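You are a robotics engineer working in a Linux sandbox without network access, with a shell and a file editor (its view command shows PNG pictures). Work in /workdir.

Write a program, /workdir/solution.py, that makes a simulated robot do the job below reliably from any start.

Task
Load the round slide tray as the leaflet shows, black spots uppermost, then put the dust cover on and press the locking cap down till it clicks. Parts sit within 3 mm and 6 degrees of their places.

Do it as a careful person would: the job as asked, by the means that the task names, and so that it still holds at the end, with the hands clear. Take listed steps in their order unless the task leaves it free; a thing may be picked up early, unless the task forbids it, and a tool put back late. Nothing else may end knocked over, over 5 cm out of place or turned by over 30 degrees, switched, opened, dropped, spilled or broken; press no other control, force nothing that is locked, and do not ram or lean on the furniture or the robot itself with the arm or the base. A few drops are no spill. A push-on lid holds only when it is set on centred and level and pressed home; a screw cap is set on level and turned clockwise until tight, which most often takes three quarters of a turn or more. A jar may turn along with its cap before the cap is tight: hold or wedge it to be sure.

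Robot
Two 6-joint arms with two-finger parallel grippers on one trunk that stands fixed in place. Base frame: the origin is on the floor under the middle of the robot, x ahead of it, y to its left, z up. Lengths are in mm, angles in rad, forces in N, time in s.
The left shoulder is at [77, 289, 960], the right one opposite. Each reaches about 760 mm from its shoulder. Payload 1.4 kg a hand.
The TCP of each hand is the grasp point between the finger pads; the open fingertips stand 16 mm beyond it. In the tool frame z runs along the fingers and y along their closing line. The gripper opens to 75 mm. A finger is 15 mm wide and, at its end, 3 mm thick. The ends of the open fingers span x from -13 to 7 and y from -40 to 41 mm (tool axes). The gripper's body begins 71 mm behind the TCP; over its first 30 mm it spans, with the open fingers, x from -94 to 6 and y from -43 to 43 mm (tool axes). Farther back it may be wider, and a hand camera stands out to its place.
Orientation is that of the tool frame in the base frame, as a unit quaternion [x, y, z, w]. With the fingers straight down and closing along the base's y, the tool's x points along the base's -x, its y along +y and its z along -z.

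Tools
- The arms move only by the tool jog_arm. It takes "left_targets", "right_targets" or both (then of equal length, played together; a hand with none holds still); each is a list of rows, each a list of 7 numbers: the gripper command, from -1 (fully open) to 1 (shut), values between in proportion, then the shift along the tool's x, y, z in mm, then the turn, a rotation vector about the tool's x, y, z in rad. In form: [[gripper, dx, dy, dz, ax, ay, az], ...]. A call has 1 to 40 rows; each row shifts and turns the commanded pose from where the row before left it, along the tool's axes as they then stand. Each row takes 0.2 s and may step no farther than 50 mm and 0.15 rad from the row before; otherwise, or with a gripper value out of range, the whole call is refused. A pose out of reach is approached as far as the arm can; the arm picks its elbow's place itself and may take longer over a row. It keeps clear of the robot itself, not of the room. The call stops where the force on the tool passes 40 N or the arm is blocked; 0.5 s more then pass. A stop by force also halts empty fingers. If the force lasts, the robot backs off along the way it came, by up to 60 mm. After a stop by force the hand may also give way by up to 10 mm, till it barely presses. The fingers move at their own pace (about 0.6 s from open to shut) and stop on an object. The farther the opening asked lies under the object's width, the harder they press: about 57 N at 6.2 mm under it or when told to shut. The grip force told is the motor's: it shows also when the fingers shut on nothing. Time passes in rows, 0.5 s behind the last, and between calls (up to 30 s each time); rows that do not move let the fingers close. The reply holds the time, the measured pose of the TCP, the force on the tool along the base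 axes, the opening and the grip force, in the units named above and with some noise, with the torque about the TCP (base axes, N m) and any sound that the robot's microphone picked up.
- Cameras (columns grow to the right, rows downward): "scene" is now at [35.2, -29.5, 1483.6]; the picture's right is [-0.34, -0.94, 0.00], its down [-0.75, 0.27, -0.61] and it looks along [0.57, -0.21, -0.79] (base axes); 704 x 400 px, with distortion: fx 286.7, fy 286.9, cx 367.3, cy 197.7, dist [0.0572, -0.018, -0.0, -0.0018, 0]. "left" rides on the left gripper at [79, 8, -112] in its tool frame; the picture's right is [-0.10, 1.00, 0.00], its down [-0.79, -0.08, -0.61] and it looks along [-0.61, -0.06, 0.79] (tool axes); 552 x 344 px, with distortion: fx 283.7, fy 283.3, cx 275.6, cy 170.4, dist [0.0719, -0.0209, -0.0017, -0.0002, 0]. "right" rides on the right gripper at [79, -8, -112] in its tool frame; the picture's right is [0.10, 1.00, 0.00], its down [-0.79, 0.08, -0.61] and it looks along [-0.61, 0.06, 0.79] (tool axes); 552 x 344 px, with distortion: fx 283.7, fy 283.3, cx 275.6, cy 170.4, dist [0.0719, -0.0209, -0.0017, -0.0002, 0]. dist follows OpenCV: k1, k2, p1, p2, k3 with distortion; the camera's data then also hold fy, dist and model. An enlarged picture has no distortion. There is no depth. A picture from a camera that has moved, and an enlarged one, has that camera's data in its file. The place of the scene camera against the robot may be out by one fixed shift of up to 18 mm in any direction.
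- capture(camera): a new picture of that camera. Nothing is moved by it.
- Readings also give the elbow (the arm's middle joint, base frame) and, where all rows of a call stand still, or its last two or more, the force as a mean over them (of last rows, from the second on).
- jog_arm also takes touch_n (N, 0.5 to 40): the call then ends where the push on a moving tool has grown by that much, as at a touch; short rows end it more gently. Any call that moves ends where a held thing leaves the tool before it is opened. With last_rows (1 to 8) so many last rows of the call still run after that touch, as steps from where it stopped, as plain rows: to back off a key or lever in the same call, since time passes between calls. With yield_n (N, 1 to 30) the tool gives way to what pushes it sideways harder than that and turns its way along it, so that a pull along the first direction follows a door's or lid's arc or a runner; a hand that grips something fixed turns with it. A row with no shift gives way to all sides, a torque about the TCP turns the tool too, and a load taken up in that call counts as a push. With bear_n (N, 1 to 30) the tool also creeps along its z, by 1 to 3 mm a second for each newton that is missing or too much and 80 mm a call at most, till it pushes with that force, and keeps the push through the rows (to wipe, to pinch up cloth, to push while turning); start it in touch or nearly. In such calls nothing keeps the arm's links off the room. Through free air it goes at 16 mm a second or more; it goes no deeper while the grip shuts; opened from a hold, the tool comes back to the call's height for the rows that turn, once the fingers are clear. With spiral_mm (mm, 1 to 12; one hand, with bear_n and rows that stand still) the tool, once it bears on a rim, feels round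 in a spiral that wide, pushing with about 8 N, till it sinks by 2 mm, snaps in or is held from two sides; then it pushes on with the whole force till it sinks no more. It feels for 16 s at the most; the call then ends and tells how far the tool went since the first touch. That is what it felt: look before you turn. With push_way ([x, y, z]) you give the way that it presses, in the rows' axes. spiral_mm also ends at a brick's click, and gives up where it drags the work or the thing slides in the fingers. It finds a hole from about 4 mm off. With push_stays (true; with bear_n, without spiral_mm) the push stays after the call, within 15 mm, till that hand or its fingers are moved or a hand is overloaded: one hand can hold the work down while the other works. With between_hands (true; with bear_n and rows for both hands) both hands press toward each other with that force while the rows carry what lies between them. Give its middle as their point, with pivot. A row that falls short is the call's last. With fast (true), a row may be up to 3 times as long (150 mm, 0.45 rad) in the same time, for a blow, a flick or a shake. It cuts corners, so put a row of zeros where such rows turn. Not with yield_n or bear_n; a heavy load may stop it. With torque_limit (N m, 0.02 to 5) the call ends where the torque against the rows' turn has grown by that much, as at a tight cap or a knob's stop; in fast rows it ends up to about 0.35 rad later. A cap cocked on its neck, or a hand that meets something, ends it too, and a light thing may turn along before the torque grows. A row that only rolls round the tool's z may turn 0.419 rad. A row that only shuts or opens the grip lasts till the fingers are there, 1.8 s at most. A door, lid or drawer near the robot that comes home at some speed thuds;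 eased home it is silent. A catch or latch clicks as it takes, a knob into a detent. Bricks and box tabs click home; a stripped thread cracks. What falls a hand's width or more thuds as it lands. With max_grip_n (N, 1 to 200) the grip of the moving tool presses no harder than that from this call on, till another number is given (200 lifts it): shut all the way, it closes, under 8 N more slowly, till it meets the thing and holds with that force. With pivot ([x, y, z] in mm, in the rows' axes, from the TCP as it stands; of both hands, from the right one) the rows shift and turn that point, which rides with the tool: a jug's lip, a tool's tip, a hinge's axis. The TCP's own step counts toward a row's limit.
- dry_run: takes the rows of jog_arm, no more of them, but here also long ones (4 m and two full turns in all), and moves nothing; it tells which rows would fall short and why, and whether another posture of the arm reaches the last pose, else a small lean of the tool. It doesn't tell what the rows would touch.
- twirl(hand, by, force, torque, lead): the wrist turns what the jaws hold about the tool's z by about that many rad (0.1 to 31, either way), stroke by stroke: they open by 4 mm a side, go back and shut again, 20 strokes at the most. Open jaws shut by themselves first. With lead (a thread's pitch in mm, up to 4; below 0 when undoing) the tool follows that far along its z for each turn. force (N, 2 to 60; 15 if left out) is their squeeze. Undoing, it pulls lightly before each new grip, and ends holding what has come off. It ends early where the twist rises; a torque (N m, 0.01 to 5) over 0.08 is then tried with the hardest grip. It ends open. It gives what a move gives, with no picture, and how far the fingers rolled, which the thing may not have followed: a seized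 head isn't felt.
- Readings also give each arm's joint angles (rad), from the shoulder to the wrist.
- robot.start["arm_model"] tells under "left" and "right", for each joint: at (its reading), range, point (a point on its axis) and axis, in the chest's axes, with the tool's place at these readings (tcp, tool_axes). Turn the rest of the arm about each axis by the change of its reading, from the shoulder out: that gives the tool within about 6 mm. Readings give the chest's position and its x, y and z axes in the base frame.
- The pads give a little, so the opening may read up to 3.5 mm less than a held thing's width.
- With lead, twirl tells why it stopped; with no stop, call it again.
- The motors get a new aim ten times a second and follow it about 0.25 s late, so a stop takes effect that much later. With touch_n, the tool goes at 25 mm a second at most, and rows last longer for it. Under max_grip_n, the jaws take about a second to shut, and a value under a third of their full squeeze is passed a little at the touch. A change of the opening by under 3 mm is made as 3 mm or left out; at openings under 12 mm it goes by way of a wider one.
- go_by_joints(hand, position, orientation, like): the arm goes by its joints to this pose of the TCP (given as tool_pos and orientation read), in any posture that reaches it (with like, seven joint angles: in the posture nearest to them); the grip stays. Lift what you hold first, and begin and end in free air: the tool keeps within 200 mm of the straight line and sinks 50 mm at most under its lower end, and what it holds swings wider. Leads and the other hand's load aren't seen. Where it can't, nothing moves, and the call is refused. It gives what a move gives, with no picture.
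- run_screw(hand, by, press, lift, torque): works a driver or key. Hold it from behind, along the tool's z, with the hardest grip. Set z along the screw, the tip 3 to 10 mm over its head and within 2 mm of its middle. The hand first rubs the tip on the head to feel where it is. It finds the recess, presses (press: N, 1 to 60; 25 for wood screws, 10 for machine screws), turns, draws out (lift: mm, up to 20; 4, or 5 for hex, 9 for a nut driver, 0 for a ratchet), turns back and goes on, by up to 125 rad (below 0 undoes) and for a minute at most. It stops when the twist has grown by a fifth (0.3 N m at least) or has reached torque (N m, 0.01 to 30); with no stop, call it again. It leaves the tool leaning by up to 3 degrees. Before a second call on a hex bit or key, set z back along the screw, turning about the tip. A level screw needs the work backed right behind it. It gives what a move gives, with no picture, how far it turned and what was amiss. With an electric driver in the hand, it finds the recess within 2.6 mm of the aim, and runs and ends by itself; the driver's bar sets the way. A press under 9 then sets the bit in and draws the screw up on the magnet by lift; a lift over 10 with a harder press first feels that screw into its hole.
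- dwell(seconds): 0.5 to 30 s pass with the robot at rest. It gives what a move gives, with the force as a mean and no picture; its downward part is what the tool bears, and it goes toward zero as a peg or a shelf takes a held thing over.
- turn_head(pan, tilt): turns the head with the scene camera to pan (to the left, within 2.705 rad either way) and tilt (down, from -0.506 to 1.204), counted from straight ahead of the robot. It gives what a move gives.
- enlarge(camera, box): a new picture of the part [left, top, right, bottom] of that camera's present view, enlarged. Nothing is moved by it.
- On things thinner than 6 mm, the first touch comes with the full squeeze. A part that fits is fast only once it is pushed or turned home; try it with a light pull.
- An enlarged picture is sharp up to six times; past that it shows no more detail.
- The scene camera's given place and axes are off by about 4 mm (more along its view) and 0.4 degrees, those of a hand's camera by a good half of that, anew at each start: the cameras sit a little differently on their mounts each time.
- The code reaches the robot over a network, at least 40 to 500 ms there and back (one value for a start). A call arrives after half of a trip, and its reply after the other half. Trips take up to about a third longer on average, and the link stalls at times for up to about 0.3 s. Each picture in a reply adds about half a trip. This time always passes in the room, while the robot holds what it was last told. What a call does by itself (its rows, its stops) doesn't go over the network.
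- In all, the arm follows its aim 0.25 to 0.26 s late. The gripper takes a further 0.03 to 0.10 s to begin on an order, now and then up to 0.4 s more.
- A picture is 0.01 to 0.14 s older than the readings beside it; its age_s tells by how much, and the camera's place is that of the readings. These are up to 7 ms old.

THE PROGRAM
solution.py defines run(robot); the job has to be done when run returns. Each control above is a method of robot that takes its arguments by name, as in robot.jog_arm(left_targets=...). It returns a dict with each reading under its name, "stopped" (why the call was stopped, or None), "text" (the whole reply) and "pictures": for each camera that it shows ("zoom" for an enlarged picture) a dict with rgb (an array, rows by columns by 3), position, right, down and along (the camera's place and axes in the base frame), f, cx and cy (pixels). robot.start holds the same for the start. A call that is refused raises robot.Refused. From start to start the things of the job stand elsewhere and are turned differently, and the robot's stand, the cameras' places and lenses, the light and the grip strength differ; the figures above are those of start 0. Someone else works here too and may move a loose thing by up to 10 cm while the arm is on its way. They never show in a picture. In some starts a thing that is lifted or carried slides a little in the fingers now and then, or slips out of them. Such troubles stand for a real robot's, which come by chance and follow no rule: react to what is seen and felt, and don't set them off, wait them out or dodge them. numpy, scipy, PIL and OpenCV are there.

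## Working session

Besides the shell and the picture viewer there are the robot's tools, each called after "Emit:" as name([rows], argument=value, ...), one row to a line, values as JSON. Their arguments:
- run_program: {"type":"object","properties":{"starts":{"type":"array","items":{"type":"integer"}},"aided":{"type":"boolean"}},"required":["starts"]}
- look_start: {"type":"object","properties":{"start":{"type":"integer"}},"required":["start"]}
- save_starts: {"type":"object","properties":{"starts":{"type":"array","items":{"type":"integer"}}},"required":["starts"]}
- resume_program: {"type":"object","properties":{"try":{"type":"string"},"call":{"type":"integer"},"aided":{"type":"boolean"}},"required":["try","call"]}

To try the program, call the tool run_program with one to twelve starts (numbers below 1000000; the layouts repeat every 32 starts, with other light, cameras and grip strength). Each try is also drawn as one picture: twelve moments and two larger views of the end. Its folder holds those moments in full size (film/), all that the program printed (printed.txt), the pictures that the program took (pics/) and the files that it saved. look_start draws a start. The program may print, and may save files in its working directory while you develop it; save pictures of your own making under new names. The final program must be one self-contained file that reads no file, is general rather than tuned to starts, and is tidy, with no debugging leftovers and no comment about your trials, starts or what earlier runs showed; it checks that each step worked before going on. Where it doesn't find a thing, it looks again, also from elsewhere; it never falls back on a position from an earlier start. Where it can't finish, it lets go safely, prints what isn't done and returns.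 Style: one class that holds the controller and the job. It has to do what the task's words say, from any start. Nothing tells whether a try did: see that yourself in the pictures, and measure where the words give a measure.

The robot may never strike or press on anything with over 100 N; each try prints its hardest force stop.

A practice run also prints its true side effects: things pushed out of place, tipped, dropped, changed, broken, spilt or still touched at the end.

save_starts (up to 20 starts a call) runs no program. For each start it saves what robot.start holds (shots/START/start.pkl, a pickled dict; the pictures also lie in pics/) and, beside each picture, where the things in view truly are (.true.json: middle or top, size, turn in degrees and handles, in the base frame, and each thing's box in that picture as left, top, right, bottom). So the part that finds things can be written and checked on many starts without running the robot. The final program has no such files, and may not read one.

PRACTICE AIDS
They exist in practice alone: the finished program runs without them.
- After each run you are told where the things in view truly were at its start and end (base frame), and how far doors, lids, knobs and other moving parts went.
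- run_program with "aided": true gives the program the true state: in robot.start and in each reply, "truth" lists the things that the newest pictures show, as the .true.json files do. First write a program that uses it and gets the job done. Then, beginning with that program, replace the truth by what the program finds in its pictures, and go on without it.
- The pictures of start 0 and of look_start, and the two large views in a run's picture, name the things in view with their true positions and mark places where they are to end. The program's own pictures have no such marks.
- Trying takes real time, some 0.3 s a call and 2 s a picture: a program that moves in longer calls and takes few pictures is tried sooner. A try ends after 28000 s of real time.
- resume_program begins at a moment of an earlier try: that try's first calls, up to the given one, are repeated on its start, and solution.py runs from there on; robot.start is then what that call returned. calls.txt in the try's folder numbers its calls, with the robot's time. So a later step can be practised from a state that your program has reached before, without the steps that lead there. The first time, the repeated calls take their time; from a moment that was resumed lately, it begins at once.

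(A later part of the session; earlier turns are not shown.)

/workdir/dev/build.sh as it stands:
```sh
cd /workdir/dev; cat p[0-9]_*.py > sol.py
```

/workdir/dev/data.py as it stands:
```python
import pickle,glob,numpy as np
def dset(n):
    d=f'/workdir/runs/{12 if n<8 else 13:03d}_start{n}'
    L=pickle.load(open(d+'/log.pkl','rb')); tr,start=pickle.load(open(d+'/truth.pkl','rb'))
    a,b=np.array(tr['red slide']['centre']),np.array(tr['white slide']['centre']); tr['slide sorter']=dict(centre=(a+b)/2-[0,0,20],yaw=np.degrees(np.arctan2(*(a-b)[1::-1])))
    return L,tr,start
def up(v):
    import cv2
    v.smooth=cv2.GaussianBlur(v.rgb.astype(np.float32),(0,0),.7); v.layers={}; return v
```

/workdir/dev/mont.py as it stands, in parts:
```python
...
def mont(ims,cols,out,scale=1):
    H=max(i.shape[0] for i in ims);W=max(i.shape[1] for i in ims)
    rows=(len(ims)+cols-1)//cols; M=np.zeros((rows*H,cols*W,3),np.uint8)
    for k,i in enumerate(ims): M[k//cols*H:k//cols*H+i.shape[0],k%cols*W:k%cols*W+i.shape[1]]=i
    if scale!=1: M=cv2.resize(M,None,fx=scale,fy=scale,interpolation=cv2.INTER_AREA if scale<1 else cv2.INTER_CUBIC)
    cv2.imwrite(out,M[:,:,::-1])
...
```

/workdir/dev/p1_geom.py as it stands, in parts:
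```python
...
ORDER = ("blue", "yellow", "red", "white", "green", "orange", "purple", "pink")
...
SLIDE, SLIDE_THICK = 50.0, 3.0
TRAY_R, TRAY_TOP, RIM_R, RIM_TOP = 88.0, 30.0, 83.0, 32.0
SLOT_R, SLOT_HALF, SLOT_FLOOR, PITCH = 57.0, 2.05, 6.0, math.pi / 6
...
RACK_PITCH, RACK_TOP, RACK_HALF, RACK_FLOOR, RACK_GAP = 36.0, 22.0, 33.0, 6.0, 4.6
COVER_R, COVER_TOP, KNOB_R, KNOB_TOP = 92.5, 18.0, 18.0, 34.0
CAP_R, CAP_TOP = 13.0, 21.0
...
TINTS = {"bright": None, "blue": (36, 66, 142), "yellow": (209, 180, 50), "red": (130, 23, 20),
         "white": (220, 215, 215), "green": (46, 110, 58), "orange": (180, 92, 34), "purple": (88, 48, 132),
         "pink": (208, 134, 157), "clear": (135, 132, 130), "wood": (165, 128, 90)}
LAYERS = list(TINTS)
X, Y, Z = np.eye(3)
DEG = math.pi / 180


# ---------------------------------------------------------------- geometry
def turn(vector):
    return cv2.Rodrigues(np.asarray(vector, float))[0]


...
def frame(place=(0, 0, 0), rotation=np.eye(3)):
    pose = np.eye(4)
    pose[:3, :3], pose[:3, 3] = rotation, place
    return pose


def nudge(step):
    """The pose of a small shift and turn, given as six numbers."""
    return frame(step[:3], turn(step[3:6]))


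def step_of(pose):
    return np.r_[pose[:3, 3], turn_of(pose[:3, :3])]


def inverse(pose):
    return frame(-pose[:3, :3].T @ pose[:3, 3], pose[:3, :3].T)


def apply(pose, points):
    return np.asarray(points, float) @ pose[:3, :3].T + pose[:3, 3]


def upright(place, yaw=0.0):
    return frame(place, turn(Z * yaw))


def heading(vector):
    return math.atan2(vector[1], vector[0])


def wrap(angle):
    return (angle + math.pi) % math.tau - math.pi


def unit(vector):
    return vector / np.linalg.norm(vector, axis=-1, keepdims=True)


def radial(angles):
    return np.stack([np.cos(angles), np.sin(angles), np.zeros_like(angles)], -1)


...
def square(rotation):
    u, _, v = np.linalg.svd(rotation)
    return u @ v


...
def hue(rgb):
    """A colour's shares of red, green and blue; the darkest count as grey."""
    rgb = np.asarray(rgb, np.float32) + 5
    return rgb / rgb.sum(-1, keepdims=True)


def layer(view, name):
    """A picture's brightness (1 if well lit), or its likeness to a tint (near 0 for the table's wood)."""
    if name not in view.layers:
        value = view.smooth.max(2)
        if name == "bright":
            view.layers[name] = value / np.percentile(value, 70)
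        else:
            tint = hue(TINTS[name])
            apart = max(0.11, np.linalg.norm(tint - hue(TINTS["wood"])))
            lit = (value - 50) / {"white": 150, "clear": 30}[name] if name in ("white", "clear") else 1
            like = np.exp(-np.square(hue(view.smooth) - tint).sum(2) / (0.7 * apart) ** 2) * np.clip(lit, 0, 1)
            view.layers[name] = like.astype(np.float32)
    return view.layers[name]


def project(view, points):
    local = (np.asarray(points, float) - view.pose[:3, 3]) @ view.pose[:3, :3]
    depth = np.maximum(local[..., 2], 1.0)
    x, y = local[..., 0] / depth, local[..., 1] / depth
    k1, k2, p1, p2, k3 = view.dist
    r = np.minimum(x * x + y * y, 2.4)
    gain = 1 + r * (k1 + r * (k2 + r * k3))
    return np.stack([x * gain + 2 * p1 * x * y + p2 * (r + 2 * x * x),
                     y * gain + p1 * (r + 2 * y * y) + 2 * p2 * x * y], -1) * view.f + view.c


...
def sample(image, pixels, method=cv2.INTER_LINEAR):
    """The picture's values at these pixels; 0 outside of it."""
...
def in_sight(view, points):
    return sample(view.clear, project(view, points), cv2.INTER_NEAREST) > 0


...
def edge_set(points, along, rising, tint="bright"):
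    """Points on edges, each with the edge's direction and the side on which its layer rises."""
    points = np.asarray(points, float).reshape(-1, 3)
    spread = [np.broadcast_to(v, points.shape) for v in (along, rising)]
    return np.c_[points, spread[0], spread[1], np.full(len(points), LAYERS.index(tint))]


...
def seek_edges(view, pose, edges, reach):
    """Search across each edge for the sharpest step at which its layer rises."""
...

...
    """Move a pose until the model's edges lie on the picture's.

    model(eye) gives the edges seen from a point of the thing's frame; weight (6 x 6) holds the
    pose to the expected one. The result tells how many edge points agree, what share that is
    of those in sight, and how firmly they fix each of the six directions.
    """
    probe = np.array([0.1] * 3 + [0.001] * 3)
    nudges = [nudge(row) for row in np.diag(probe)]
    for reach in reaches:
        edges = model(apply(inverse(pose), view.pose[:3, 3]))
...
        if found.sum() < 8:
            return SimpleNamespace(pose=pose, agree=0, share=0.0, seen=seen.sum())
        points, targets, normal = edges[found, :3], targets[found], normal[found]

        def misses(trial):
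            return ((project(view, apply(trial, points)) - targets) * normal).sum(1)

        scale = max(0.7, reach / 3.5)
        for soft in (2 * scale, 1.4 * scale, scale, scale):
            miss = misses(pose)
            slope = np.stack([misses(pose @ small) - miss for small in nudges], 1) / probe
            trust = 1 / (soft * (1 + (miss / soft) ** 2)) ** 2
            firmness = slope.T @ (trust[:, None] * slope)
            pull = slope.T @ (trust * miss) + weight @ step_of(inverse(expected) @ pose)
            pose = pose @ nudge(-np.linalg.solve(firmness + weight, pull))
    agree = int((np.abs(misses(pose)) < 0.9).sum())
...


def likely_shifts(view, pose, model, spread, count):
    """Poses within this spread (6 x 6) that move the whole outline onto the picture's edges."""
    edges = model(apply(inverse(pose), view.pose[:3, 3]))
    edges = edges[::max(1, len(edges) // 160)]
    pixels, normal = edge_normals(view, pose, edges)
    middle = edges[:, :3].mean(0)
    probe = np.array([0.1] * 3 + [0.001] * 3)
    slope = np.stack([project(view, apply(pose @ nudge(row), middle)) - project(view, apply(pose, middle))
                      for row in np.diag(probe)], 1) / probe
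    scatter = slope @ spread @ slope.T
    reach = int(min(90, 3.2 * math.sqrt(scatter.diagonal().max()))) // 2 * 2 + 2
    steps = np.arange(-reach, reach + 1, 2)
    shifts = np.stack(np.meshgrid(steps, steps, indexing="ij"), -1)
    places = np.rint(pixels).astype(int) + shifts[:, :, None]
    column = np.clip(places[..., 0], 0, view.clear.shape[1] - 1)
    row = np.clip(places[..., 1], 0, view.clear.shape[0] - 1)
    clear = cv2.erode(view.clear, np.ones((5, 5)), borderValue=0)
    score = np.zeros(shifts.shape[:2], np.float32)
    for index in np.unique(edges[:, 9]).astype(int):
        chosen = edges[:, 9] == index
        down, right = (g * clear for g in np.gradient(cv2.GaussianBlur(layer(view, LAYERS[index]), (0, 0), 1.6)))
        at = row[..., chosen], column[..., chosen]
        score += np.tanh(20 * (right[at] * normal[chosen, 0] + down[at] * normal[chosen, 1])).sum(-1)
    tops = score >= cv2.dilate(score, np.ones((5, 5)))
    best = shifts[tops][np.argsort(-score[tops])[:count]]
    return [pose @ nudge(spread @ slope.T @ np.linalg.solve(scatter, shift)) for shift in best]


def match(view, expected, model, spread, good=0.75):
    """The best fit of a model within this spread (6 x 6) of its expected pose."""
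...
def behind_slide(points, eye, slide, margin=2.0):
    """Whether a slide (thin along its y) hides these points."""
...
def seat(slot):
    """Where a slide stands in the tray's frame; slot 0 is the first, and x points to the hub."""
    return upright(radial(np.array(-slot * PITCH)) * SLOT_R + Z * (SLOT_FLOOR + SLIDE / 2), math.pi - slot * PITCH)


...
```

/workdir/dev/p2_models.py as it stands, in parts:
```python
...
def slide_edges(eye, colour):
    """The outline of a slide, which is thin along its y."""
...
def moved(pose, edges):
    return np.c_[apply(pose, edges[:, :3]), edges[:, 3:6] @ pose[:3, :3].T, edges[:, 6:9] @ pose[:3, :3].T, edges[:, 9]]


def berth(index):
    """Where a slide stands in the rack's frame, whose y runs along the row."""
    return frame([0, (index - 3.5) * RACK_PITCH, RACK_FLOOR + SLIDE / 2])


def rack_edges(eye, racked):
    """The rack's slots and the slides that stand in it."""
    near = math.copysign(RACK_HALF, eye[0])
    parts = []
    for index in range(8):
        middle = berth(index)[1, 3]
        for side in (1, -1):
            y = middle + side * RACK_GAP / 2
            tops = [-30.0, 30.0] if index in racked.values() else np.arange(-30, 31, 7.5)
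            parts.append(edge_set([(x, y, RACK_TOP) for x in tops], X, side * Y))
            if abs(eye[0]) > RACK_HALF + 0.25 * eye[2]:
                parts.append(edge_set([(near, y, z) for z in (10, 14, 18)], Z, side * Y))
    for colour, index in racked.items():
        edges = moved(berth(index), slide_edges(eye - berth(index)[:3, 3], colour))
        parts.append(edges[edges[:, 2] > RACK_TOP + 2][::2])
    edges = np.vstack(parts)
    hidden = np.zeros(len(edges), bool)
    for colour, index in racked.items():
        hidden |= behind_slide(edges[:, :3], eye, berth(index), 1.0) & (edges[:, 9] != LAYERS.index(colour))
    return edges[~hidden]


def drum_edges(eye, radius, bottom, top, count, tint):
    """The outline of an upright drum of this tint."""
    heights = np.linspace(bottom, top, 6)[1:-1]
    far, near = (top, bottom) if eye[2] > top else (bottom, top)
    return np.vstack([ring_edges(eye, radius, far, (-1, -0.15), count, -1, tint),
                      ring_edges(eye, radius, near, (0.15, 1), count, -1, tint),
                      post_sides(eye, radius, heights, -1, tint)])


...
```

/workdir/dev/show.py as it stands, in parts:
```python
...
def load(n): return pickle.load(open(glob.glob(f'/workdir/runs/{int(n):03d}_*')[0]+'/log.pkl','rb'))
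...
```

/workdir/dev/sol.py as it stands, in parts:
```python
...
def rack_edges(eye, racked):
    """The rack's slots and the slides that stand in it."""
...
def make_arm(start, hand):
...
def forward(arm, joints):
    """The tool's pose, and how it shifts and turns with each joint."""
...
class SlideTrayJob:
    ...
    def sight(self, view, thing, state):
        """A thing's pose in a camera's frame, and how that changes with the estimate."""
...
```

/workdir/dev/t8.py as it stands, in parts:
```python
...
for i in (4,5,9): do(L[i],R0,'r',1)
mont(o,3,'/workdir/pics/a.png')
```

```bash
cd /workdir/dev; cat > t9.py <<'E'
from data import *; from sol import *
np.set_printoptions(precision=2,suppress=True,linewidth=190)
RK=dict(zip("white purple yellow green pink blue orange red".split(),range(8)))
M=[]
for n in range(16):
    L,tr,st=dset(n)
    if n in(8,12,14): continue
    t=tr['slide sorter']; R0=upright([*t['centre'][:2],740],(t['yaw']-90)*DEG); t=tr['round slide tray']; T0=upright([*t['centre'][:2],740],(t['yaw']-90)*DEG)
    for h in HANDS:
        m=[]
        for e in L:
            v=e['view']
            if v.camera!=h: continue
            up(v)
            for P,model,name in ((T0,tray_edges,'tray'),(R0,lambda eye:rack_edges(eye,RK),'rack')):
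                if in_sight(v,apply(P,model(apply(inverse(P),v.pose[:3,3]))[:,:3])).sum()<100: continue
                f=match(v,P,model,np.diag([12,12,8,.03,.03,.03])**2)
                if f.share>.75 and f.agree>90: m.append((v.joints,v.read,inverse(v.pose)@f.pose,f.firmness,P,name))
        M.append((n,h,make_arm(st,h),m))
pickle.dump(M,open('sag.pkl','wb')); print([len(x[3]) for x in M])
E
python3 t9.py
cat > t10.py <<'E'
from data import *; from sol import *; from scipy.optimize import least_squares
np.set_printoptions(precision=2,suppress=True,linewidth=190)
M=pickle.load(open('sag.pkl','rb'))
def torques(arm,q):
    pose,pts,axs=np.eye(4),[],[]
    for i,(p,a) in enumerate(zip(arm.points,arm.axes)):
        pts.append(apply(pose,p)); axs.append(pose[:3,:3]@a); R=turn(a*(q[i]-arm.at[i])); pose=pose@frame(p-R@p,R)
    hand=apply(pose@arm.tool,[-20,0,-100])
    ms=[(1.4,(pts[1]+pts[2])/2,1),(1.0,(pts[2]+pts[3])/2,2),(.45,pts[4],3),(1.2,hand,4)]
    return np.array([sum(m*9.81e-3*np.cross(r-pts[i],-Z)@axs[i] for m,r,k in ms if k>=i) for i in range(5)]+[0])
print(M[0][2].points,M[0][2].axes); print(torques(M[0][2],M[0][3][0][0]),torques(M[0][2],M[0][3][-1][0]))
sd=np.array([0.025,0.02,0.02,0.04,0.05,0.06]+[2.]*3+[.004]*3); PL=np.diag([.5]*3+[.002]*3)**2
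D=[[(q,rd,me,np.linalg.cholesky(np.linalg.inv(np.linalg.inv(F)+PL)).T,P,torques(arm,q),inverse(forward(arm,q)[0]),nm) for q,rd,me,F,P,nm in m] for n,h,arm,m in M]
def res(k,x,g,raw=False):
    arm=M[k][2]; r=[]
    for q,rd,me,W,P,tq,Fi,nm in D[k]:
        e=x[:6]+tq*np.r_[0,g[:4],0]*DEG
        cam=forward(arm,q+e)[0]@Fi@rd@nudge(x[6:12]+np.r_[0,0,g[4],0,0,0]); me=me.copy(); me[:3,3]*=1+(g[5]/100 if nm=='tray' else 0)
        d=step_of(inverse(P)@cam@me); r.append(d if raw else W@d)
    return np.array(r) if raw else np.r_[np.concatenate(r),x/sd]
def solve(free):
    g=np.zeros(6); xs=np.zeros((len(M),12))
    for it in range(3):
        A=np.eye(len(free))*1e-3; b=np.zeros(len(free)); cost=0; keep=[]
        for k in range(len(M)):
            r=res(k,xs[k],g); Jx=np.stack([(res(k,xs[k]+1e-4*np.eye(12)[i],g)-r)/1e-4 for i in range(12)],1); Jg=np.stack([(res(k,xs[k],g+1e-4*np.eye(6)[i])-r)/1e-4 for i in free],1)
            Pj=np.linalg.pinv(Jx); Q=np.eye(len(r))-Jx@Pj; A+=Jg.T@Q@Jg; b+=Jg.T@Q@r; cost+=r@Q@r; keep.append((Pj,Jg,r))
        dg=-np.linalg.solve(A,b); g[free]+=dg
        for k,(Pj,Jg,r) in enumerate(keep): xs[k]-=Pj@(r+Jg@dg)
    R=np.vstack([res(k,xs[k],g,1) for k in range(len(M))])
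    print(free,'cost',round(cost),'n',R.size,g,'+-',np.sqrt(np.linalg.inv(A).diagonal()),'rms',R.std(0)[:3],R.std(0)[3:]/DEG); print('    mean',xs.mean(0)[:6]/DEG,xs.mean(0)[6:9],'sd',xs.std(0)[:6]/DEG,xs.std(0)[6:9],xs.std(0)[9:]/DEG)
for free in ([2],[0,1,2,3],[2,4,5],[0,1,2,3,4,5]): solve(free)
E
python3 t10.py
```

```text
[7, 4, 6, 4, 5, 6, 3, 6, 3, 5, 6, 4, 7, 5, 7, 4, 7, 4, 5, 4, 5, 6, 5, 3, 5, 7]
[[  60.   300.   919.1]
 [  76.6  288.9  960. ]
 [ 152.5  238.4 1207.8]
 [ 362.5   98.7 1210.1]
 [ 395.4   76.8 1136.1]
 [ 362.4   98.6 1100.8]] [[ 0.    0.   -1.  ]
 [ 0.55  0.83  0.  ]
 [ 0.55  0.83  0.  ]
 [ 0.55  0.83  0.  ]
 [ 0.83 -0.55 -0.  ]
 [ 0.    0.    1.  ]]
[ 0.   14.15  6.35  1.04  0.    0.  ] [0.   9.   5.28 0.54 0.02 0.  ]
[2] cost 3554 n 798 [0.   0.   0.92 0.   0.   0.  ] +- [0.08] rms [1.43 1.61 1.39] [0.28 0.29 0.21]
    mean [-0.08  0.65 -0.46 -0.16  0.49 -0.36] [ 0.35 -0.41 -0.62] sd [0.83 1.19 1.62 2.15 1.6  2.22] [1.8  2.22 3.32] [0.28 0.17 0.14]
[0, 1, 2, 3] cost 3150 n 798 [ 0.07  0.04  0.56 -0.84  0.    0.  ] +- [0.   0.02 0.08 0.2 ] rms [1.36 1.54 1.25] [0.27 0.27 0.2 ]
    mean [-0.08 -0.4  -0.25 -0.2   0.46 -0.36] [ 0.37 -0.44 -0.01] sd [0.82 1.14 1.57 2.12 1.6  2.22] [1.76 2.21 3.34] [0.27 0.18 0.15]
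[2, 4, 5] cost 3235 n 798 [ 0.    0.    1.06  0.   -1.97  0.82] +- [0.08 0.43 0.05] rms [1.47 1.78 1.16] [0.27 0.28 0.2 ]
    mean [-0.07  0.56 -0.48 -0.17  0.52 -0.33] [ 0.15 -0.46 -0.  ] sd [0.83 1.21 1.7  2.19 1.61 2.22] [1.8  2.01 3.35] [0.28 0.18 0.14]
[0, 1, 2, 3, 4, 5] cost 3020 n 798 [ 0.05  0.01  0.76 -0.51 -0.94  0.56] +- [0.   0.02 0.09 0.2  0.45 0.05] rms [1.38 1.64 1.09] [0.27 0.26 0.2 ]
    mean [-0.07 -0.27 -0.22 -0.18  0.5  -0.34] [ 0.23 -0.6  -0.  ] sd [0.83 1.16 1.63 2.15 1.6  2.22] [1.76 2.1  3.35] [0.27 0.18 0.14]
```

```bash
cd /workdir/dev; cat > t11.py <<'E'
exec(open('t10.py').read().split('def res(')[0].replace('print(','(lambda *a:0)('))
import copy
def res(k,x,g,S,raw=False):
    arm=copy.copy(M[k][2]); r=[]; z=x; x=x*S
    P_=arm.points.copy(); u=unit(P_[2]-P_[1])*x[18]; w=unit(P_[3]-P_[2])*x[19]; P_[2:]+=u; P_[3:]+=w; arm.points=P_; arm.tool=frame(u+w)@arm.tool
    B=frame(arm.points[0])@nudge(np.r_[x[12:17],0])@frame(-arm.points[0])
    for q,rd,me,W,P,tq,Fi,nm in D[k]:
        e=x[:6]*1+tq*np.r_[0,g[:3]+x[20:23],0,0]*DEG+x[23:29]*(q-arm.at)
        cam=B@forward(arm,q+e)[0]@Fi@rd@nudge(x[6:12]); me=me.copy(); me[:3,3]*=1+(g[3]/100 if nm=='tray' else g[4]/100); me[2,3]*=1+x[17]
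        d=step_of(inverse(P)@cam@me); r.append(d if raw else W@d)
    return np.array(r) if raw else np.r_[np.concatenate(r),z]
def solve(name,extra):
    S=np.r_[sd,np.zeros(17)]
    for i,s in extra: S[i]=s
    act=np.nonzero(S)[0]; N=len(S); free=range(5)
    g=np.zeros(5); xs=np.zeros((len(M),N))
    for it in range(2):
        A=np.eye(5)*1e-3; b=np.zeros(5); cost=0; keep=[]; ld=0
        for k in range(len(M)):
            r=res(k,xs[k],g,S); Jx=np.stack([(res(k,xs[k]+1e-3*np.eye(N)[i],g,S)-r)/1e-3 for i in act],1); Jg=np.stack([(res(k,xs[k],g+1e-4*np.eye(5)[i],S)-r)/1e-4 for i in free],1)
            Pj=np.linalg.pinv(Jx); Q=np.eye(len(r))-Jx@Pj; A+=Jg.T@Q@Jg; b+=Jg.T@Q@r; cost+=r@Q@r; keep.append((Pj,Jg,r)); ld+=np.linalg.slogdet(Jx.T@Jx)[1]
        dg=-np.linalg.solve(A,b); g+=dg
        for k,(Pj,Jg,r) in enumerate(keep): xs[k,act]-=Pj@(r+Jg@dg)
    R=np.vstack([res(k,xs[k],g,S,1) for k in range(len(M))])
    print(name,'cost',round(cost),'evid',round(cost+ld),g,'rms',R.std(0)[:3],R.std(0)[3:]/DEG); print('    z mean',xs.mean(0)[act],'\n    z sd',xs.std(0)[act])
solve('none',[])
solve('basexyz',[(12,3),(13,3),(14,3)])
solve('basetilt',[(15,.006),(16,.006)])
solve('focal',[(17,.01)])
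solve('links',[(18,2),(19,2)])
solve('sag',[(20,.04),(21,.08),(22,.4)])
solve('gain',[(23+i,.01) for i in range(6)])
E
python3 t11.py
```

```text
none cost 3006 evid 4377 [ 0.05  0.03  0.84  0.36 -0.4 ] rms [1.37 1.54 1.04] [0.27 0.26 0.2 ]
    z mean [-0.05 -0.22 -0.26 -0.09  0.17 -0.1   0.13 -0.39 -0.07 -0.68  0.02 -0.01] 
    z sd [0.58 1.01 1.42 0.94 0.56 0.65 0.89 1.04 1.68 1.19 0.79 0.63]
basexyz cost 1566 evid 3052 [ 0.07  0.03  0.34  0.37 -0.59] rms [0.82 1.12 0.85] [0.23 0.23 0.2 ]
    z mean [-0.01 -0.7   0.05  0.05  0.18 -0.09  0.18 -0.3  -0.21 -0.68  0.09  0.03  0.43  0.26 -0.48] 
    z sd [0.42 0.43 0.6  0.82 0.55 0.63 0.67 0.64 1.14 0.6  0.65 0.48 2.37 0.79 0.62]
basetilt cost 2061 evid 3499 [ 0.02  0.06  0.68  0.18 -0.21] rms [1.1  1.23 0.91] [0.21 0.24 0.2 ]
    z mean [-0.05  0.29 -0.17 -0.16  0.08 -0.06  0.33 -0.36  0.16 -0.39 -0.07 -0.14  0.08 -1.62] 
    z sd [0.57 1.25 1.28 0.88 0.58 0.65 0.83 1.02 1.68 1.25 0.72 0.57 0.99 1.77]
focal cost 2906 evid 4313 [ 0.05  0.03  0.84  0.36 -0.41] rms [1.35 1.51 0.93] [0.26 0.27 0.2 ]
    z mean [-0.05 -0.21 -0.26 -0.09  0.17 -0.1   0.13 -0.38 -0.05 -0.68  0.03 -0.   -0.01] 
    z sd [0.58 0.98 1.46 0.97 0.56 0.65 0.9  0.99 0.95 1.19 0.8  0.65 0.95]
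links cost 2384 evid 3841 [ 0.05  0.01  0.38  0.29 -0.29] rms [1.26 1.52 0.88] [0.25 0.21 0.2 ]
    z mean [-0.05 -0.05 -0.19 -0.04  0.17 -0.1   0.16 -0.08 -0.02 -0.52 -0.05 -0.08  0.05 -0.53] 
    z sd [0.58 0.84 1.1  0.88 0.56 0.64 0.88 0.89 1.49 0.58 0.8  0.63 1.02 1.51]
sag cost 2668 evid 4102 [ 0.07  0.07  0.49  0.34 -0.21] rms [1.32 1.52 0.89] [0.25 0.26 0.2 ]
    z mean [-0.05 -0.46 -0.33 -0.06  0.17 -0.1   0.15 -0.26 -0.07 -0.64 -0.03 -0.06 -0.   -0.   -0.  ] 
    z sd [0.58 1.36 1.33 0.9  0.56 0.64 0.88 1.06 1.49 0.83 0.84 0.66 1.18 0.84 0.89]
gain cost 1547 evid 3226 [ 0.04  0.05  0.24  0.18 -0.58] rms [0.87 1.12 0.82] [0.23 0.25 0.22]
    z mean [ 0.12 -0.09 -0.22 -0.1   0.2  -0.07  0.35 -0.11 -0.26 -0.5  -0.11 -0.18 -0.53 -0.01 -0.21 -0.01  0.06  0.04] 
    z sd [0.49 1.26 1.47 0.92 0.54 0.63 0.71 1.02 1.19 0.81 0.85 0.66 1.03 0.93 0.84 0.74 0.46 0.35]
```

```bash
cd /workdir/dev; python3 - <<'E'
s=open('t11.py').read()
s=s.replace("for q,rd,me,W,P,tq,Fi,nm in D[k]:","last=np.array([(-50 if M[k][1]=='left' else 50)*DEG,0,.8,.7,1.57,0]); dr=np.zeros(6)\n    for q,rd,me,W,P,tq,Fi,nm in D[k]:\n        if abs(q-last).max()>.02: dr=np.tanh((q-last)/.02); last=q")
s=s.replace("+x[23:29]*(q-arm.at)","+x[23:29]*(q-arm.at)+x[29:35]*dr+x[35:41]*(q-arm.at)**2").replace("np.zeros(17)","np.zeros(29)")
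s=s[:s.index("solve('none'")]+"""
solve('gain2',[(23+i,.025) for i in range(6)])
solve('lash',[(29+i,.003) for i in range(6)])
solve('gain+lash',[(23+i,.015) for i in range(6)]+[(29+i,.002) for i in range(6)])
solve('base10',[(12,8),(13,8),(14,3)])
solve('base+gain',[(12,6),(13,3),(14,3)]+[(23+i,.01) for i in range(6)])
solve('gain+quad',[(23+i,.015) for i in range(6)]+[(35+i,.015) for i in range(6)])
"""
open('t12.py','w').write(s)
E
python3 t12.py
```

```text
gain2 cost 1421 evid 3335 [ 0.04  0.07 -0.03  0.17 -0.66] rms [0.85 1.12 0.8 ] [0.22 0.25 0.22]
    z mean [ 0.11 -0.12 -0.26 -0.07  0.2  -0.07  0.34 -0.1  -0.26 -0.48 -0.1  -0.17 -0.23 -0.02 -0.09 -0.1   0.01  0.01] 
    z sd [0.5  1.26 1.44 0.97 0.55 0.63 0.72 1.07 1.1  0.81 0.82 0.66 0.55 0.64 0.58 0.62 0.29 0.18]
lash cost 2093 evid 3815 [ 0.06 -0.04  0.58  0.19 -0.43] rms [1.19 1.28 0.89] [0.24 0.22 0.19]
    z mean [-0.   -0.21  0.07 -0.05  0.2  -0.09  0.18 -0.2  -0.27 -0.85 -0.12 -0.12 -0.31 -0.26  0.11  0.29 -0.13  0.41] 
    z sd [0.56 1.03 1.39 0.93 0.55 0.64 0.81 1.04 1.62 1.37 0.83 0.63 0.54 0.44 0.37 0.55 1.06 0.58]
gain+lash cost 1087 evid 3041 [ 0.03  0.03 -0.72  0.05 -0.44] rms [0.73 0.94 0.65] [0.21 0.23 0.21]
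    z mean [ 0.08 -0.06 -0.09  0.07  0.21 -0.06  0.27 -0.04 -0.34 -0.27 -0.24 -0.25 -0.37  0.04 -0.35 -0.2   0.22 -0.1  -0.16 -0.35  0.31 -0.16 -0.15  0.42] 
    z sd [0.5  1.18 1.39 0.93 0.54 0.64 0.69 1.06 1.13 0.63 0.79 0.61 0.82 0.64 0.77 0.38 0.28 0.32 0.66 0.51 0.51 0.41 0.79 0.76]
base10 cost 1389 evid 2966 [ 0.07  0.03  0.25  0.38 -0.62] rms [0.81 1.13 0.86] [0.23 0.22 0.2 ]
    z mean [-0.01 -0.74  0.09  0.04  0.18 -0.09  0.15 -0.3  -0.21 -0.67  0.17  0.09  0.19  0.15 -0.46] 
    z sd [0.42 0.34 0.61 0.76 0.55 0.62 0.67 0.61 1.07 0.59 0.63 0.47 1.1  0.34 0.59]
base+gain cost 1000 evid 2789 [ 0.04  0.1   0.37  0.22 -0.6 ] rms [0.73 0.98 0.72] [0.21 0.21 0.17]
    z mean [ 0.05 -0.31 -0.25 -0.15  0.2  -0.09  0.34 -0.22 -0.21 -0.46  0.02 -0.08  0.08  0.07 -0.14 -0.37  0.06 -0.26  0.01  0.13  0.06] 
    z sd [0.43 0.36 0.38 0.71 0.55 0.62 0.69 0.51 0.98 0.48 0.54 0.4  1.31 0.74 0.34 0.5  0.61 0.71 0.56 0.36 0.22]
gain+quad cost 1295 evid 3275 [ 0.04  0.09  0.16  0.15 -0.6 ] rms [0.8  1.06 0.74] [0.22 0.24 0.2 ]
    z mean [ 0.07 -0.07 -0.33 -0.11  0.21 -0.08  0.35 -0.12 -0.3  -0.4  -0.11 -0.18 -0.26 -0.16 -0.02 -0.08  0.09  0.05  0.05 -0.01  0.13  0.01 -0.14 -0.22] 
    z sd [0.46 1.22 1.37 0.93 0.54 0.64 0.72 1.05 1.11 0.78 0.8  0.64 0.58 0.65 0.63 0.4  0.34 0.46 0.48 0.5  0.61 0.5  0.5  0.28]
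```

```bash
cd /workdir/dev; python3 - <<'E'
s=open('t12.py').read()
s=s[:s.index("\nsolve('gain2'")]+"""
    for k in range(0,len(M),2): print(M[k][0],(xs[k]*S)[12:15],(xs[k+1]*S)[12:15],(xs[k]*S)[23:26]*100,(xs[k+1]*S)[23:26]*100)
solve('base+gain',[(12,8),(13,4),(14,2)]+[(23+i,.008) for i in range(6)])
"""
open('t13.py','w').write(s)
E
python3 t13.py
```

```text
base+gain cost 997 evid 2761 [ 0.04  0.1   0.39  0.23 -0.58] rms [0.73 0.99 0.73] [0.21 0.21 0.17]
    z mean [ 0.04 -0.33 -0.23 -0.16  0.2  -0.09  0.33 -0.25 -0.18 -0.49  0.05 -0.05  0.06  0.1  -0.12 -0.41  0.07 -0.29  0.04  0.14  0.09] 
    z sd [0.43 0.34 0.43 0.71 0.55 0.62 0.69 0.51 0.99 0.47 0.53 0.39 1.04 0.63 0.27 0.55 0.61 0.76 0.56 0.37 0.25]
0 [-6.6   2.37  0.71] [-4.05  1.77 -0.16] [-0.72 -0.36  0.14] [-0.56  0.02  0.16]
1 [-0.04  0.75 -0.79] [ 6.39  1.92 -0.64] [-0.87 -0.46 -0.04] [-0.77 -0.38  0.13]
2 [13.57  3.82 -0.1 ] [ 2.39 -3.88 -0.39] [-1.18 -0.51 -1.32] [-0.49  0.9   0.43]
3 [ 9.15 -2.94  0.71] [13.12  0.04 -0.64] [-0.    0.02  0.07] [-0.8   1.55  0.65]
4 [ 7.48 -0.91  0.38] [-9.46  4.5  -0.24] [ 0.11  0.25 -0.22] [ 0.53 -0.3   0.25]
5 [ 1.15 -4.64  0.37] [-1.6   1.75 -0.03] [-1.08 -0.2  -0.37] [-0.04  0.4   0.11]
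6 [-6.73  3.24  0.74] [-6.52  1.78 -0.17] [-0.23  0.08  0.28] [-0.08 -0.25 -0.18]
7 [-14.74  -4.66  -0.19] [10.79  1.31 -0.75] [-0.65 -0.33 -0.6 ] [-0.19 -0.17 -0.01]
9 [ 3.12 -1.68 -0.85] [-3.13 -0.31 -0.36] [-0.01 -0.16 -0.83] [-0.42 -0.2  -0.  ]
10 [ 0.28 -0.51 -0.26] [ 5.16 -0.71  0.02] [-0.44  0.07 -0.95] [-0.4   0.8  -0.23]
11 [11.46  1.51 -0.9 ] [-16.1   -0.58   0.4 ] [ 0.41 -0.22 -1.7 ] [-0.45  1.03  0.65]
13 [ 4.53 -0.41 -1.32] [-14.35   2.61  -0.49] [ 0.24  0.01 -1.3 ] [ 0.21 -0.06  0.09]
15 [ 3.33 -0.49 -0.7 ] [ 4.52  4.33 -0.87] [-0.61 -0.09 -1.12] [-0.02  0.06 -0.1 ]
```

```bash
cd /workdir/dev; python3 - <<'E'
s=open('p1_geom.py').read()
s=s.replace('''"pink": (208, 134, 157), "clear": (135, 132, 130), "wood": (165, 128, 90)}''','''"pink": (208, 134, 157), "any": None, "clear": (135, 132, 130), "wood": (165, 128, 90)}''')
a=s.index('def layer('); b=s.index('def project')
s=s[:a]+'''def layer(view, name):
    """A picture's brightness (1 if well lit), or its likeness to a tint or to any slide's (0 to 1)."""
    if name not in view.layers:
        value = view.smooth.max(2)
        if name == "bright":
            image = value / np.percentile(value, 70)
        elif name == "any":
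            image = np.max([layer(view, colour) for colour in ORDER], 0)
        else:
            tint = hue(TINTS[name])
            apart = max(0.11, np.linalg.norm(tint - hue(TINTS["wood"])))
            lit = np.clip((value - 50) / (150 if name == "white" else 30), 0, 1) if apart < 0.13 else 1
            image = np.exp(-np.square(hue(view.smooth) - tint).sum(2) / (0.7 * apart) ** 2) * lit
        view.layers[name] = image.astype(np.float32)
    return view.layers[name]


'''+s[b:]
a=s.index('def fit_edges('); b=s.index('def likely_shifts')
s=s[:a]+'''def fit_edges(view, pose, model, reaches, expected, weight):
    """Move a pose until the model's edges lie on the picture's.

    model(eye) gives the edges seen from a point of the thing's frame; weight (6 x 6) holds the
    pose to the expected one. Blur may move all edges alike, which is fitted too. The result
    tells how many edge points agree, what share that is of those in sight, and how firmly they
    fix each of the six directions.
    """
    nudges = [nudge(row) for row in np.diag(PROBE)]
    for reach in reaches:
        edges = model(apply(inverse(pose), view.pose[:3, 3]))
        targets, normal, found, seen = seek_edges(view, pose, edges, reach)
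        if found.sum() < 8:
            return SimpleNamespace(pose=pose, agree=0, share=0.0, seen=seen.sum())
        points, targets, normal = edges[found, :3], targets[found], normal[found]

        def misses(trial):
            return ((project(view, apply(trial, points)) - targets) * normal).sum(1)

        scale, blur = max(0.7, reach / 3.5), 0.0
        for soft in (2 * scale, 1.4 * scale, scale, scale):
            miss = misses(pose)
            slope = np.stack([misses(pose @ small) - miss for small in nudges], 1) / PROBE
            trust = 1 / (soft * (1 + ((miss - blur) / soft) ** 2)) ** 2
            common = trust / (trust.sum() + 0.4 ** -2)
            blur = common @ miss
            firmness = slope.T @ (trust[:, None] * (slope - common @ slope))
            pull = slope.T @ (trust * (miss - blur)) + weight @ step_of(inverse(expected) @ pose)
            pose = pose @ nudge(-np.linalg.solve(firmness + weight, pull))
    agree = int((np.abs(misses(pose) - np.clip(blur, -0.5, 0.5)) < 0.9).sum())
    return SimpleNamespace(pose=pose, agree=agree, share=agree / seen.sum(), seen=seen.sum(), firmness=firmness)


'''+s[b:]
s=s.replace("    probe = np.array([0.1] * 3 + [0.001] * 3)\n","").replace("np.diag(probe)], 1) / probe","np.diag(PROBE)], 1) / PROBE")
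s=s.replace("DEG = math.pi / 180\n","DEG = math.pi / 180\nPROBE = np.array([0.1] * 3 + [0.001] * 3)\n")
open('p1_geom.py','w').write(s)
s=open('p2_models.py').read()
a=s.index('def rack_edges'); b=s.index('def drum_edges')
s=s[:a]+'''def rack_edges(eye, racked):
    """The rack's slots and the slides in it; racked gives the tint for each slot that has one."""
    near = math.copysign(RACK_HALF, eye[0])
    parts, hidden = [], []
    for index in range(8):
        for side in (1, -1):
            y = berth(index)[1, 3] + side * RACK_GAP / 2
            tops = [-30.0, 30.0] if index in racked else np.arange(-30, 31, 7.5)
            parts.append(edge_set([(x, y, RACK_TOP) for x in tops], X, side * Y))
            if abs(eye[0]) > RACK_HALF + 0.25 * eye[2]:
                parts.append(edge_set([(near, y, z) for z in (10, 14, 18)], Z, side * Y))
    for index, tint in racked.items():
        edges = moved(berth(index), slide_edges(eye - berth(index)[:3, 3], tint))
        parts.append(edges[edges[:, 2] > RACK_TOP + 2][::2])
    edges = np.vstack(parts)
    for index in racked:
        own = np.abs(edges[:, 1] - berth(index)[1, 3]) < SLIDE_THICK / 2 + 0.1
        edges = edges[own | ~behind_slide(edges[:, :3], eye, berth(index), 1.0)]
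    return edges


'''.replace("parts, hidden = [], []","parts = []")+s[b:]
s+='''

# ---------------------------------------------------------------- searching the table

def ring(radius, height, count=16):
    return radial(np.arange(count) * math.tau / count) * radius + Z * height


def pattern(thing, racked=()):
    """What a thing on the table looks like from afar: (layer, points, weight), and the turns to try."""
    if thing == "tray":
        return [("bright", ring(84, RIM_TOP), -1.5), ("bright", ring(22, TRAY_TOP, 8), -0.7),
                ("wood", ring(60, TRAY_TOP), -1), ("wood", ring(120, 0), 1), ("bright", ring(60, TRAY_TOP), 0.7)], [0]
    if thing == "cover":
        return [("clear", np.vstack([ring(45, COVER_TOP, 8), ring(80, COVER_TOP)]), 1), ("wood", ring(112, 0), 1),
                ("wood", ring(80, COVER_TOP), -0.5), ("clear", ring(112, 0), -0.5)], [0]
    if thing == "cap":
        return [("red", ring(6, CAP_TOP - 4, 6), 1.5), ("wood", ring(32, 0, 12), 1), ("red", ring(32, 0, 12), -1)], [0]
    if thing != "rack":
        return [(thing, ring(22, SLIDE_THICK), 2), (thing, ring(45, 0), -2), ("wood", ring(45, 0), 0.3)], [0]
    parts = [("wood", [(x, y, 0) for x in (-70, 70) for y in np.linspace(-140, 140, 6)], 1),
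             ("bright", [apply(berth(i), (x, 0, 0)) * [1, 1, 0] + Z * RACK_TOP for i in range(8) for x in (-28, 0, 28)], -1),
             ("bright", [(x, (i - 3) * RACK_PITCH, RACK_TOP) for i in range(7) for x in (-28, 28)], 1)]
    parts += [(tint, apply(berth(i), [(x, 0, 22) for x in (-18, 0, 18)]), 0.3) for i, tint in racked.items()]
    return parts, np.arange(-90, 90 if "any" in racked.values() else 270, 3) * DEG


def search(view, parts, yaws, centre, half, count, cell=3.0):
    """The poses, best first, at which a pattern matches within a square on the table."""
    edge = int(160 / cell)
    steps = (np.arange(2 * (int(half / cell) + edge) + 1) - int(half / cell) - edge) * cell
    grid = np.stack(np.meshgrid(centre[0] + steps, centre[1] + steps, [centre[2]], indexing="ij"), -1)[:, :, 0]
    size, maps = len(steps) - 2 * edge, {}
    for name, points, _ in parts:
        for height in {round(point[2]) for point in points}:
            if (name, height) not in maps:
                image = np.minimum(layer(view, name), 1.0)
                maps[name, height] = cv2.GaussianBlur(sample(image, project(view, grid + Z * height)), (0, 0), 0.7)
    best, best_yaw = np.full((size, size), -9, np.float32), np.zeros((size, size))
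    for yaw in yaws:
        score = np.zeros((size, size), np.float32)
        for name, points, weight in parts:
            for point in apply(upright(0 * Z, yaw), points):
                row, column = np.rint(point[:2] / cell).astype(int) + edge
                score += weight / len(points) * maps[name, round(point[2])][row:row + size, column:column + size]
        best_yaw[score > best] = yaw
        best = np.maximum(best, score)
    grid = grid[edge:-edge, edge:-edge]
    tops = (best >= cv2.dilate(best, np.ones((13, 13)))) & in_sight(view, grid)
    ranked = np.argsort(-best[tops])[:count]
    return [(upright(grid[tops][i], best_yaw[tops][i]), best[tops][i]) for i in ranked]


def tinted(view, tint, points):
    """How much of a tint the picture shows at those of these points that are in sight."""
    seen = in_sight(view, points)
    return sample(layer(view, tint), project(view, points))[seen].mean() if seen.any() else 0.0


def rack_colours(view, pose):
    """Which slide stands in each of the rack's slots, and how plainly the least plain shows."""
    tops = [(x, 0, SLIDE / 2 - 0.5) for x in np.linspace(-20, 20, 9)]
    table = np.array([[tinted(view, colour, apply(pose @ berth(i), tops)) for colour in ORDER] for i in range(8)])
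    slots, colours = linear_sum_assignment(-table)
    return {int(i): ORDER[k] for i, k in zip(slots, colours)}, table[slots, colours].min()


def tray_steps(view, pose, loaded):
    """By how many slots this pose of the tray must be turned to have the red mark and the slides right."""
    mark = np.vstack([radial(np.array([0.3, 0.5, 0.7]) * PITCH) * r for r in (48, 56, 64)]) + Z * TRAY_TOP
    tops = [(x, 0, SLIDE / 2 - 1) for x in np.linspace(-20, 20, 9)]
    scores = []
    for steps in range(12):
        trial = pose @ upright(0 * Z, steps * PITCH)
        eye, points = apply(inverse(trial), view.pose[:3, 3]), mark
        for slot in loaded:
            points = points[~behind_slide(points, eye, seat(slot))]
        scores.append(tinted(view, "red", apply(trial, points)) * len(points) / 4.5 + 0.2 * (steps == 0)
                      + sum(tinted(view, ORDER[slot], apply(trial @ seat(slot), tops)) for slot in loaded))
    return int(np.argmax(scores)), max(scores)
'''
open('p2_models.py','w').write(s)
E
bash build.sh
cat > t14.py <<'E'
from data import *; from sol import *; import time
np.set_printoptions(precision=2,suppress=True,linewidth=190)
N={'tray':'round slide tray','rack':'slide sorter','cover':'dust cover','cap':'locking cap'}; ANY={i:'any' for i in range(8)}
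for n in range(16):
    L,tr,st=dset(n); v=up(L[0]['view']); out=f'{n:2d}'
    for th,nm in N.items():
        t0=time.time(); c=search(v,*pattern(th,ANY),np.array([450,0,740]),640,4); t0=time.time()-t0
        P=np.array(tr[nm]['centre'])[:2]; d=[np.linalg.norm(p[:2,3]-P) for p,s in c]; k=int(np.argmin(d))
        other=max(s for (p,s),x in zip(c,d) if x>60) if max(d)>60 else 0
        z=up([e for e in L if e['tag']==nm][0]['view']); p=c[k][0]; S=np.diag([8,8,5,.008,.008,.06])**2
        if th=='tray':
            f=max((match(z,p@upright(0*Z,a*DEG),tray_edges,S) for a in(-10,0,10)),key=lambda f:f.agree); stp,sc=tray_steps(z,f.pose,[]); x=f"{wrap(heading(f.pose[:3,0])+stp*PITCH-(tr[nm]['yaw']-90)*DEG)/DEG:+.1f} {sc:.1f}"
        elif th=='rack':
            f=match(z,p,lambda e:rack_edges(e,ANY),S); rk,q=rack_colours(z,f.pose); x=''.join(c[:2] for c in rk.values())+f' {q:.2f}'
        else: f=match(z,p,cover_edges if th=='cover' else cap_edges,S); x=''
        out+=f" | {th} #{k} {d[k]:2.0f} {c[k][1]:.2f}/{other:.2f} sh {f.share:.2f} {x}"
    print(out)
print(t0)
E
time python3 t14.py
```

```text
 0 | tray #0 21 0.65/0.00 sh 0.96 +0.4 2.0 | rack #3 328 2.81/2.89 sh 0.16 blpuwhpigrreorye 0.00 | cover #0 32 1.65/1.53 sh 0.94  | cap #0 23 2.13/1.59 sh 0.68 
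 1 | tray #0 10 0.66/0.05 sh 0.96 +0.0 1.9 | rack #3 256 2.69/2.77 sh 0.22 puyeorrepigrwhbl 0.00 | cover #0 20 1.64/1.55 sh 0.77  | cap #0 12 2.27/1.48 sh 0.85 
 2 | tray #0 11 0.92/-0.17 sh 0.88 +0.2 2.0 | rack #0  7 3.02/2.85 sh 0.97 reorblpigryepuwh 0.86 | cover #0 20 1.84/1.49 sh 0.93  | cap #0 18 2.31/1.47 sh 0.61 Traceback (most recent call last):
  File "/workdir/dev/t14.py", line 10, in <module>
    z=up([e for e in L if e['tag']==nm][0]['view']); p=c[k][0]; S=np.diag([8,8,5,.008,.008,.06])**2
         ~~~~~~~~~~~~~~~~~~~~~~~~~~~~~~^^^
IndexError: list index out of range

real	0m6.494s
user	0m6.340s
sys	0m0.359s
```

```bash
cd /workdir/dev; cat > t15.py <<'E'
from data import *; from sol import *; from mont import mont
o=[]
for n in (0,10):
    L,tr,st=dset(n); v=up(L[0]['view'])
    for nm in('any','wood','clear'): o.append(np.repeat((np.clip(layer(v,nm),0,1)*255).astype(np.uint8)[40:330,80:630,None],3,2))
mont(o,3,'/workdir/pics/a.png')
for n in range(16):
    L,tr,st=dset(n); v=up([e for e in L if e['tag']=='dust cover'][0]['view']); c=np.array([*tr['dust cover']['centre'][:2],740]); f=match(v,upright(c),cover_edges,np.diag([15,15,5,.008,.008,.06])**2)
    a=np.median(sample(v.smooth,project(v,apply(f.pose,ring(55,18)))),0); b=np.median(sample(v.smooth,project(v,apply(f.pose,ring(120,0)))),0); print(n,a.round(),hue(a).round(3),b.round(),hue(b).round(3))
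E
python3 t15.py
```

```text
0 [128. 122. 117.] [0.348 0.333 0.319] [177. 142. 102.] [0.417 0.338 0.246]
1 [120. 110. 102.] [0.361 0.332 0.307] [168. 130.  88.] [0.43  0.337 0.232]
2 [115. 113. 105.] [0.344 0.34  0.317] [158. 125.  84.] [0.427 0.339 0.233]
3 [138. 140. 140.] [0.33  0.335 0.335] [170. 142. 104.] [0.405 0.342 0.253]
4 [114. 103.  93.] [0.367 0.332 0.301] [157. 118.  79.] [0.438 0.333 0.228]
5 [119. 111. 103.] [0.357 0.333 0.31 ] [151. 114.  77.] [0.438 0.332 0.229]
6 [132. 132. 127.] [0.339 0.337 0.324] [175. 143. 101.] [0.414 0.342 0.245]
7 [106. 103.  97.] [0.347 0.337 0.316] [141. 111.  77.] [0.424 0.338 0.238]
8 [121. 113. 104.] [0.357 0.334 0.309] [162. 124.  85.] [0.432 0.334 0.233]
9 [130. 123. 113.] [0.354 0.335 0.31 ] [166. 132.  92.] [0.421 0.339 0.239]
10 [101.  97. 100.] [0.339 0.324 0.336] [132. 100.  75.] [0.425 0.327 0.248]
11 [101.  99.  96.] [0.342 0.334 0.324] [131. 103.  71.] [0.426 0.336 0.238]
12 [129. 119. 112.] [0.357 0.33  0.312] [174. 133.  93.] [0.431 0.332 0.236]
13 [129. 121. 115.] [0.354 0.331 0.316] [174. 135.  97.] [0.425 0.332 0.242]
14 [126. 122. 123.] [0.339 0.329 0.332] [157. 126.  93.] [0.414 0.336 0.25 ]
15 [106. 102. 100.] [0.344 0.332 0.325] [100.  71.  44.] [0.458 0.33  0.212]
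```

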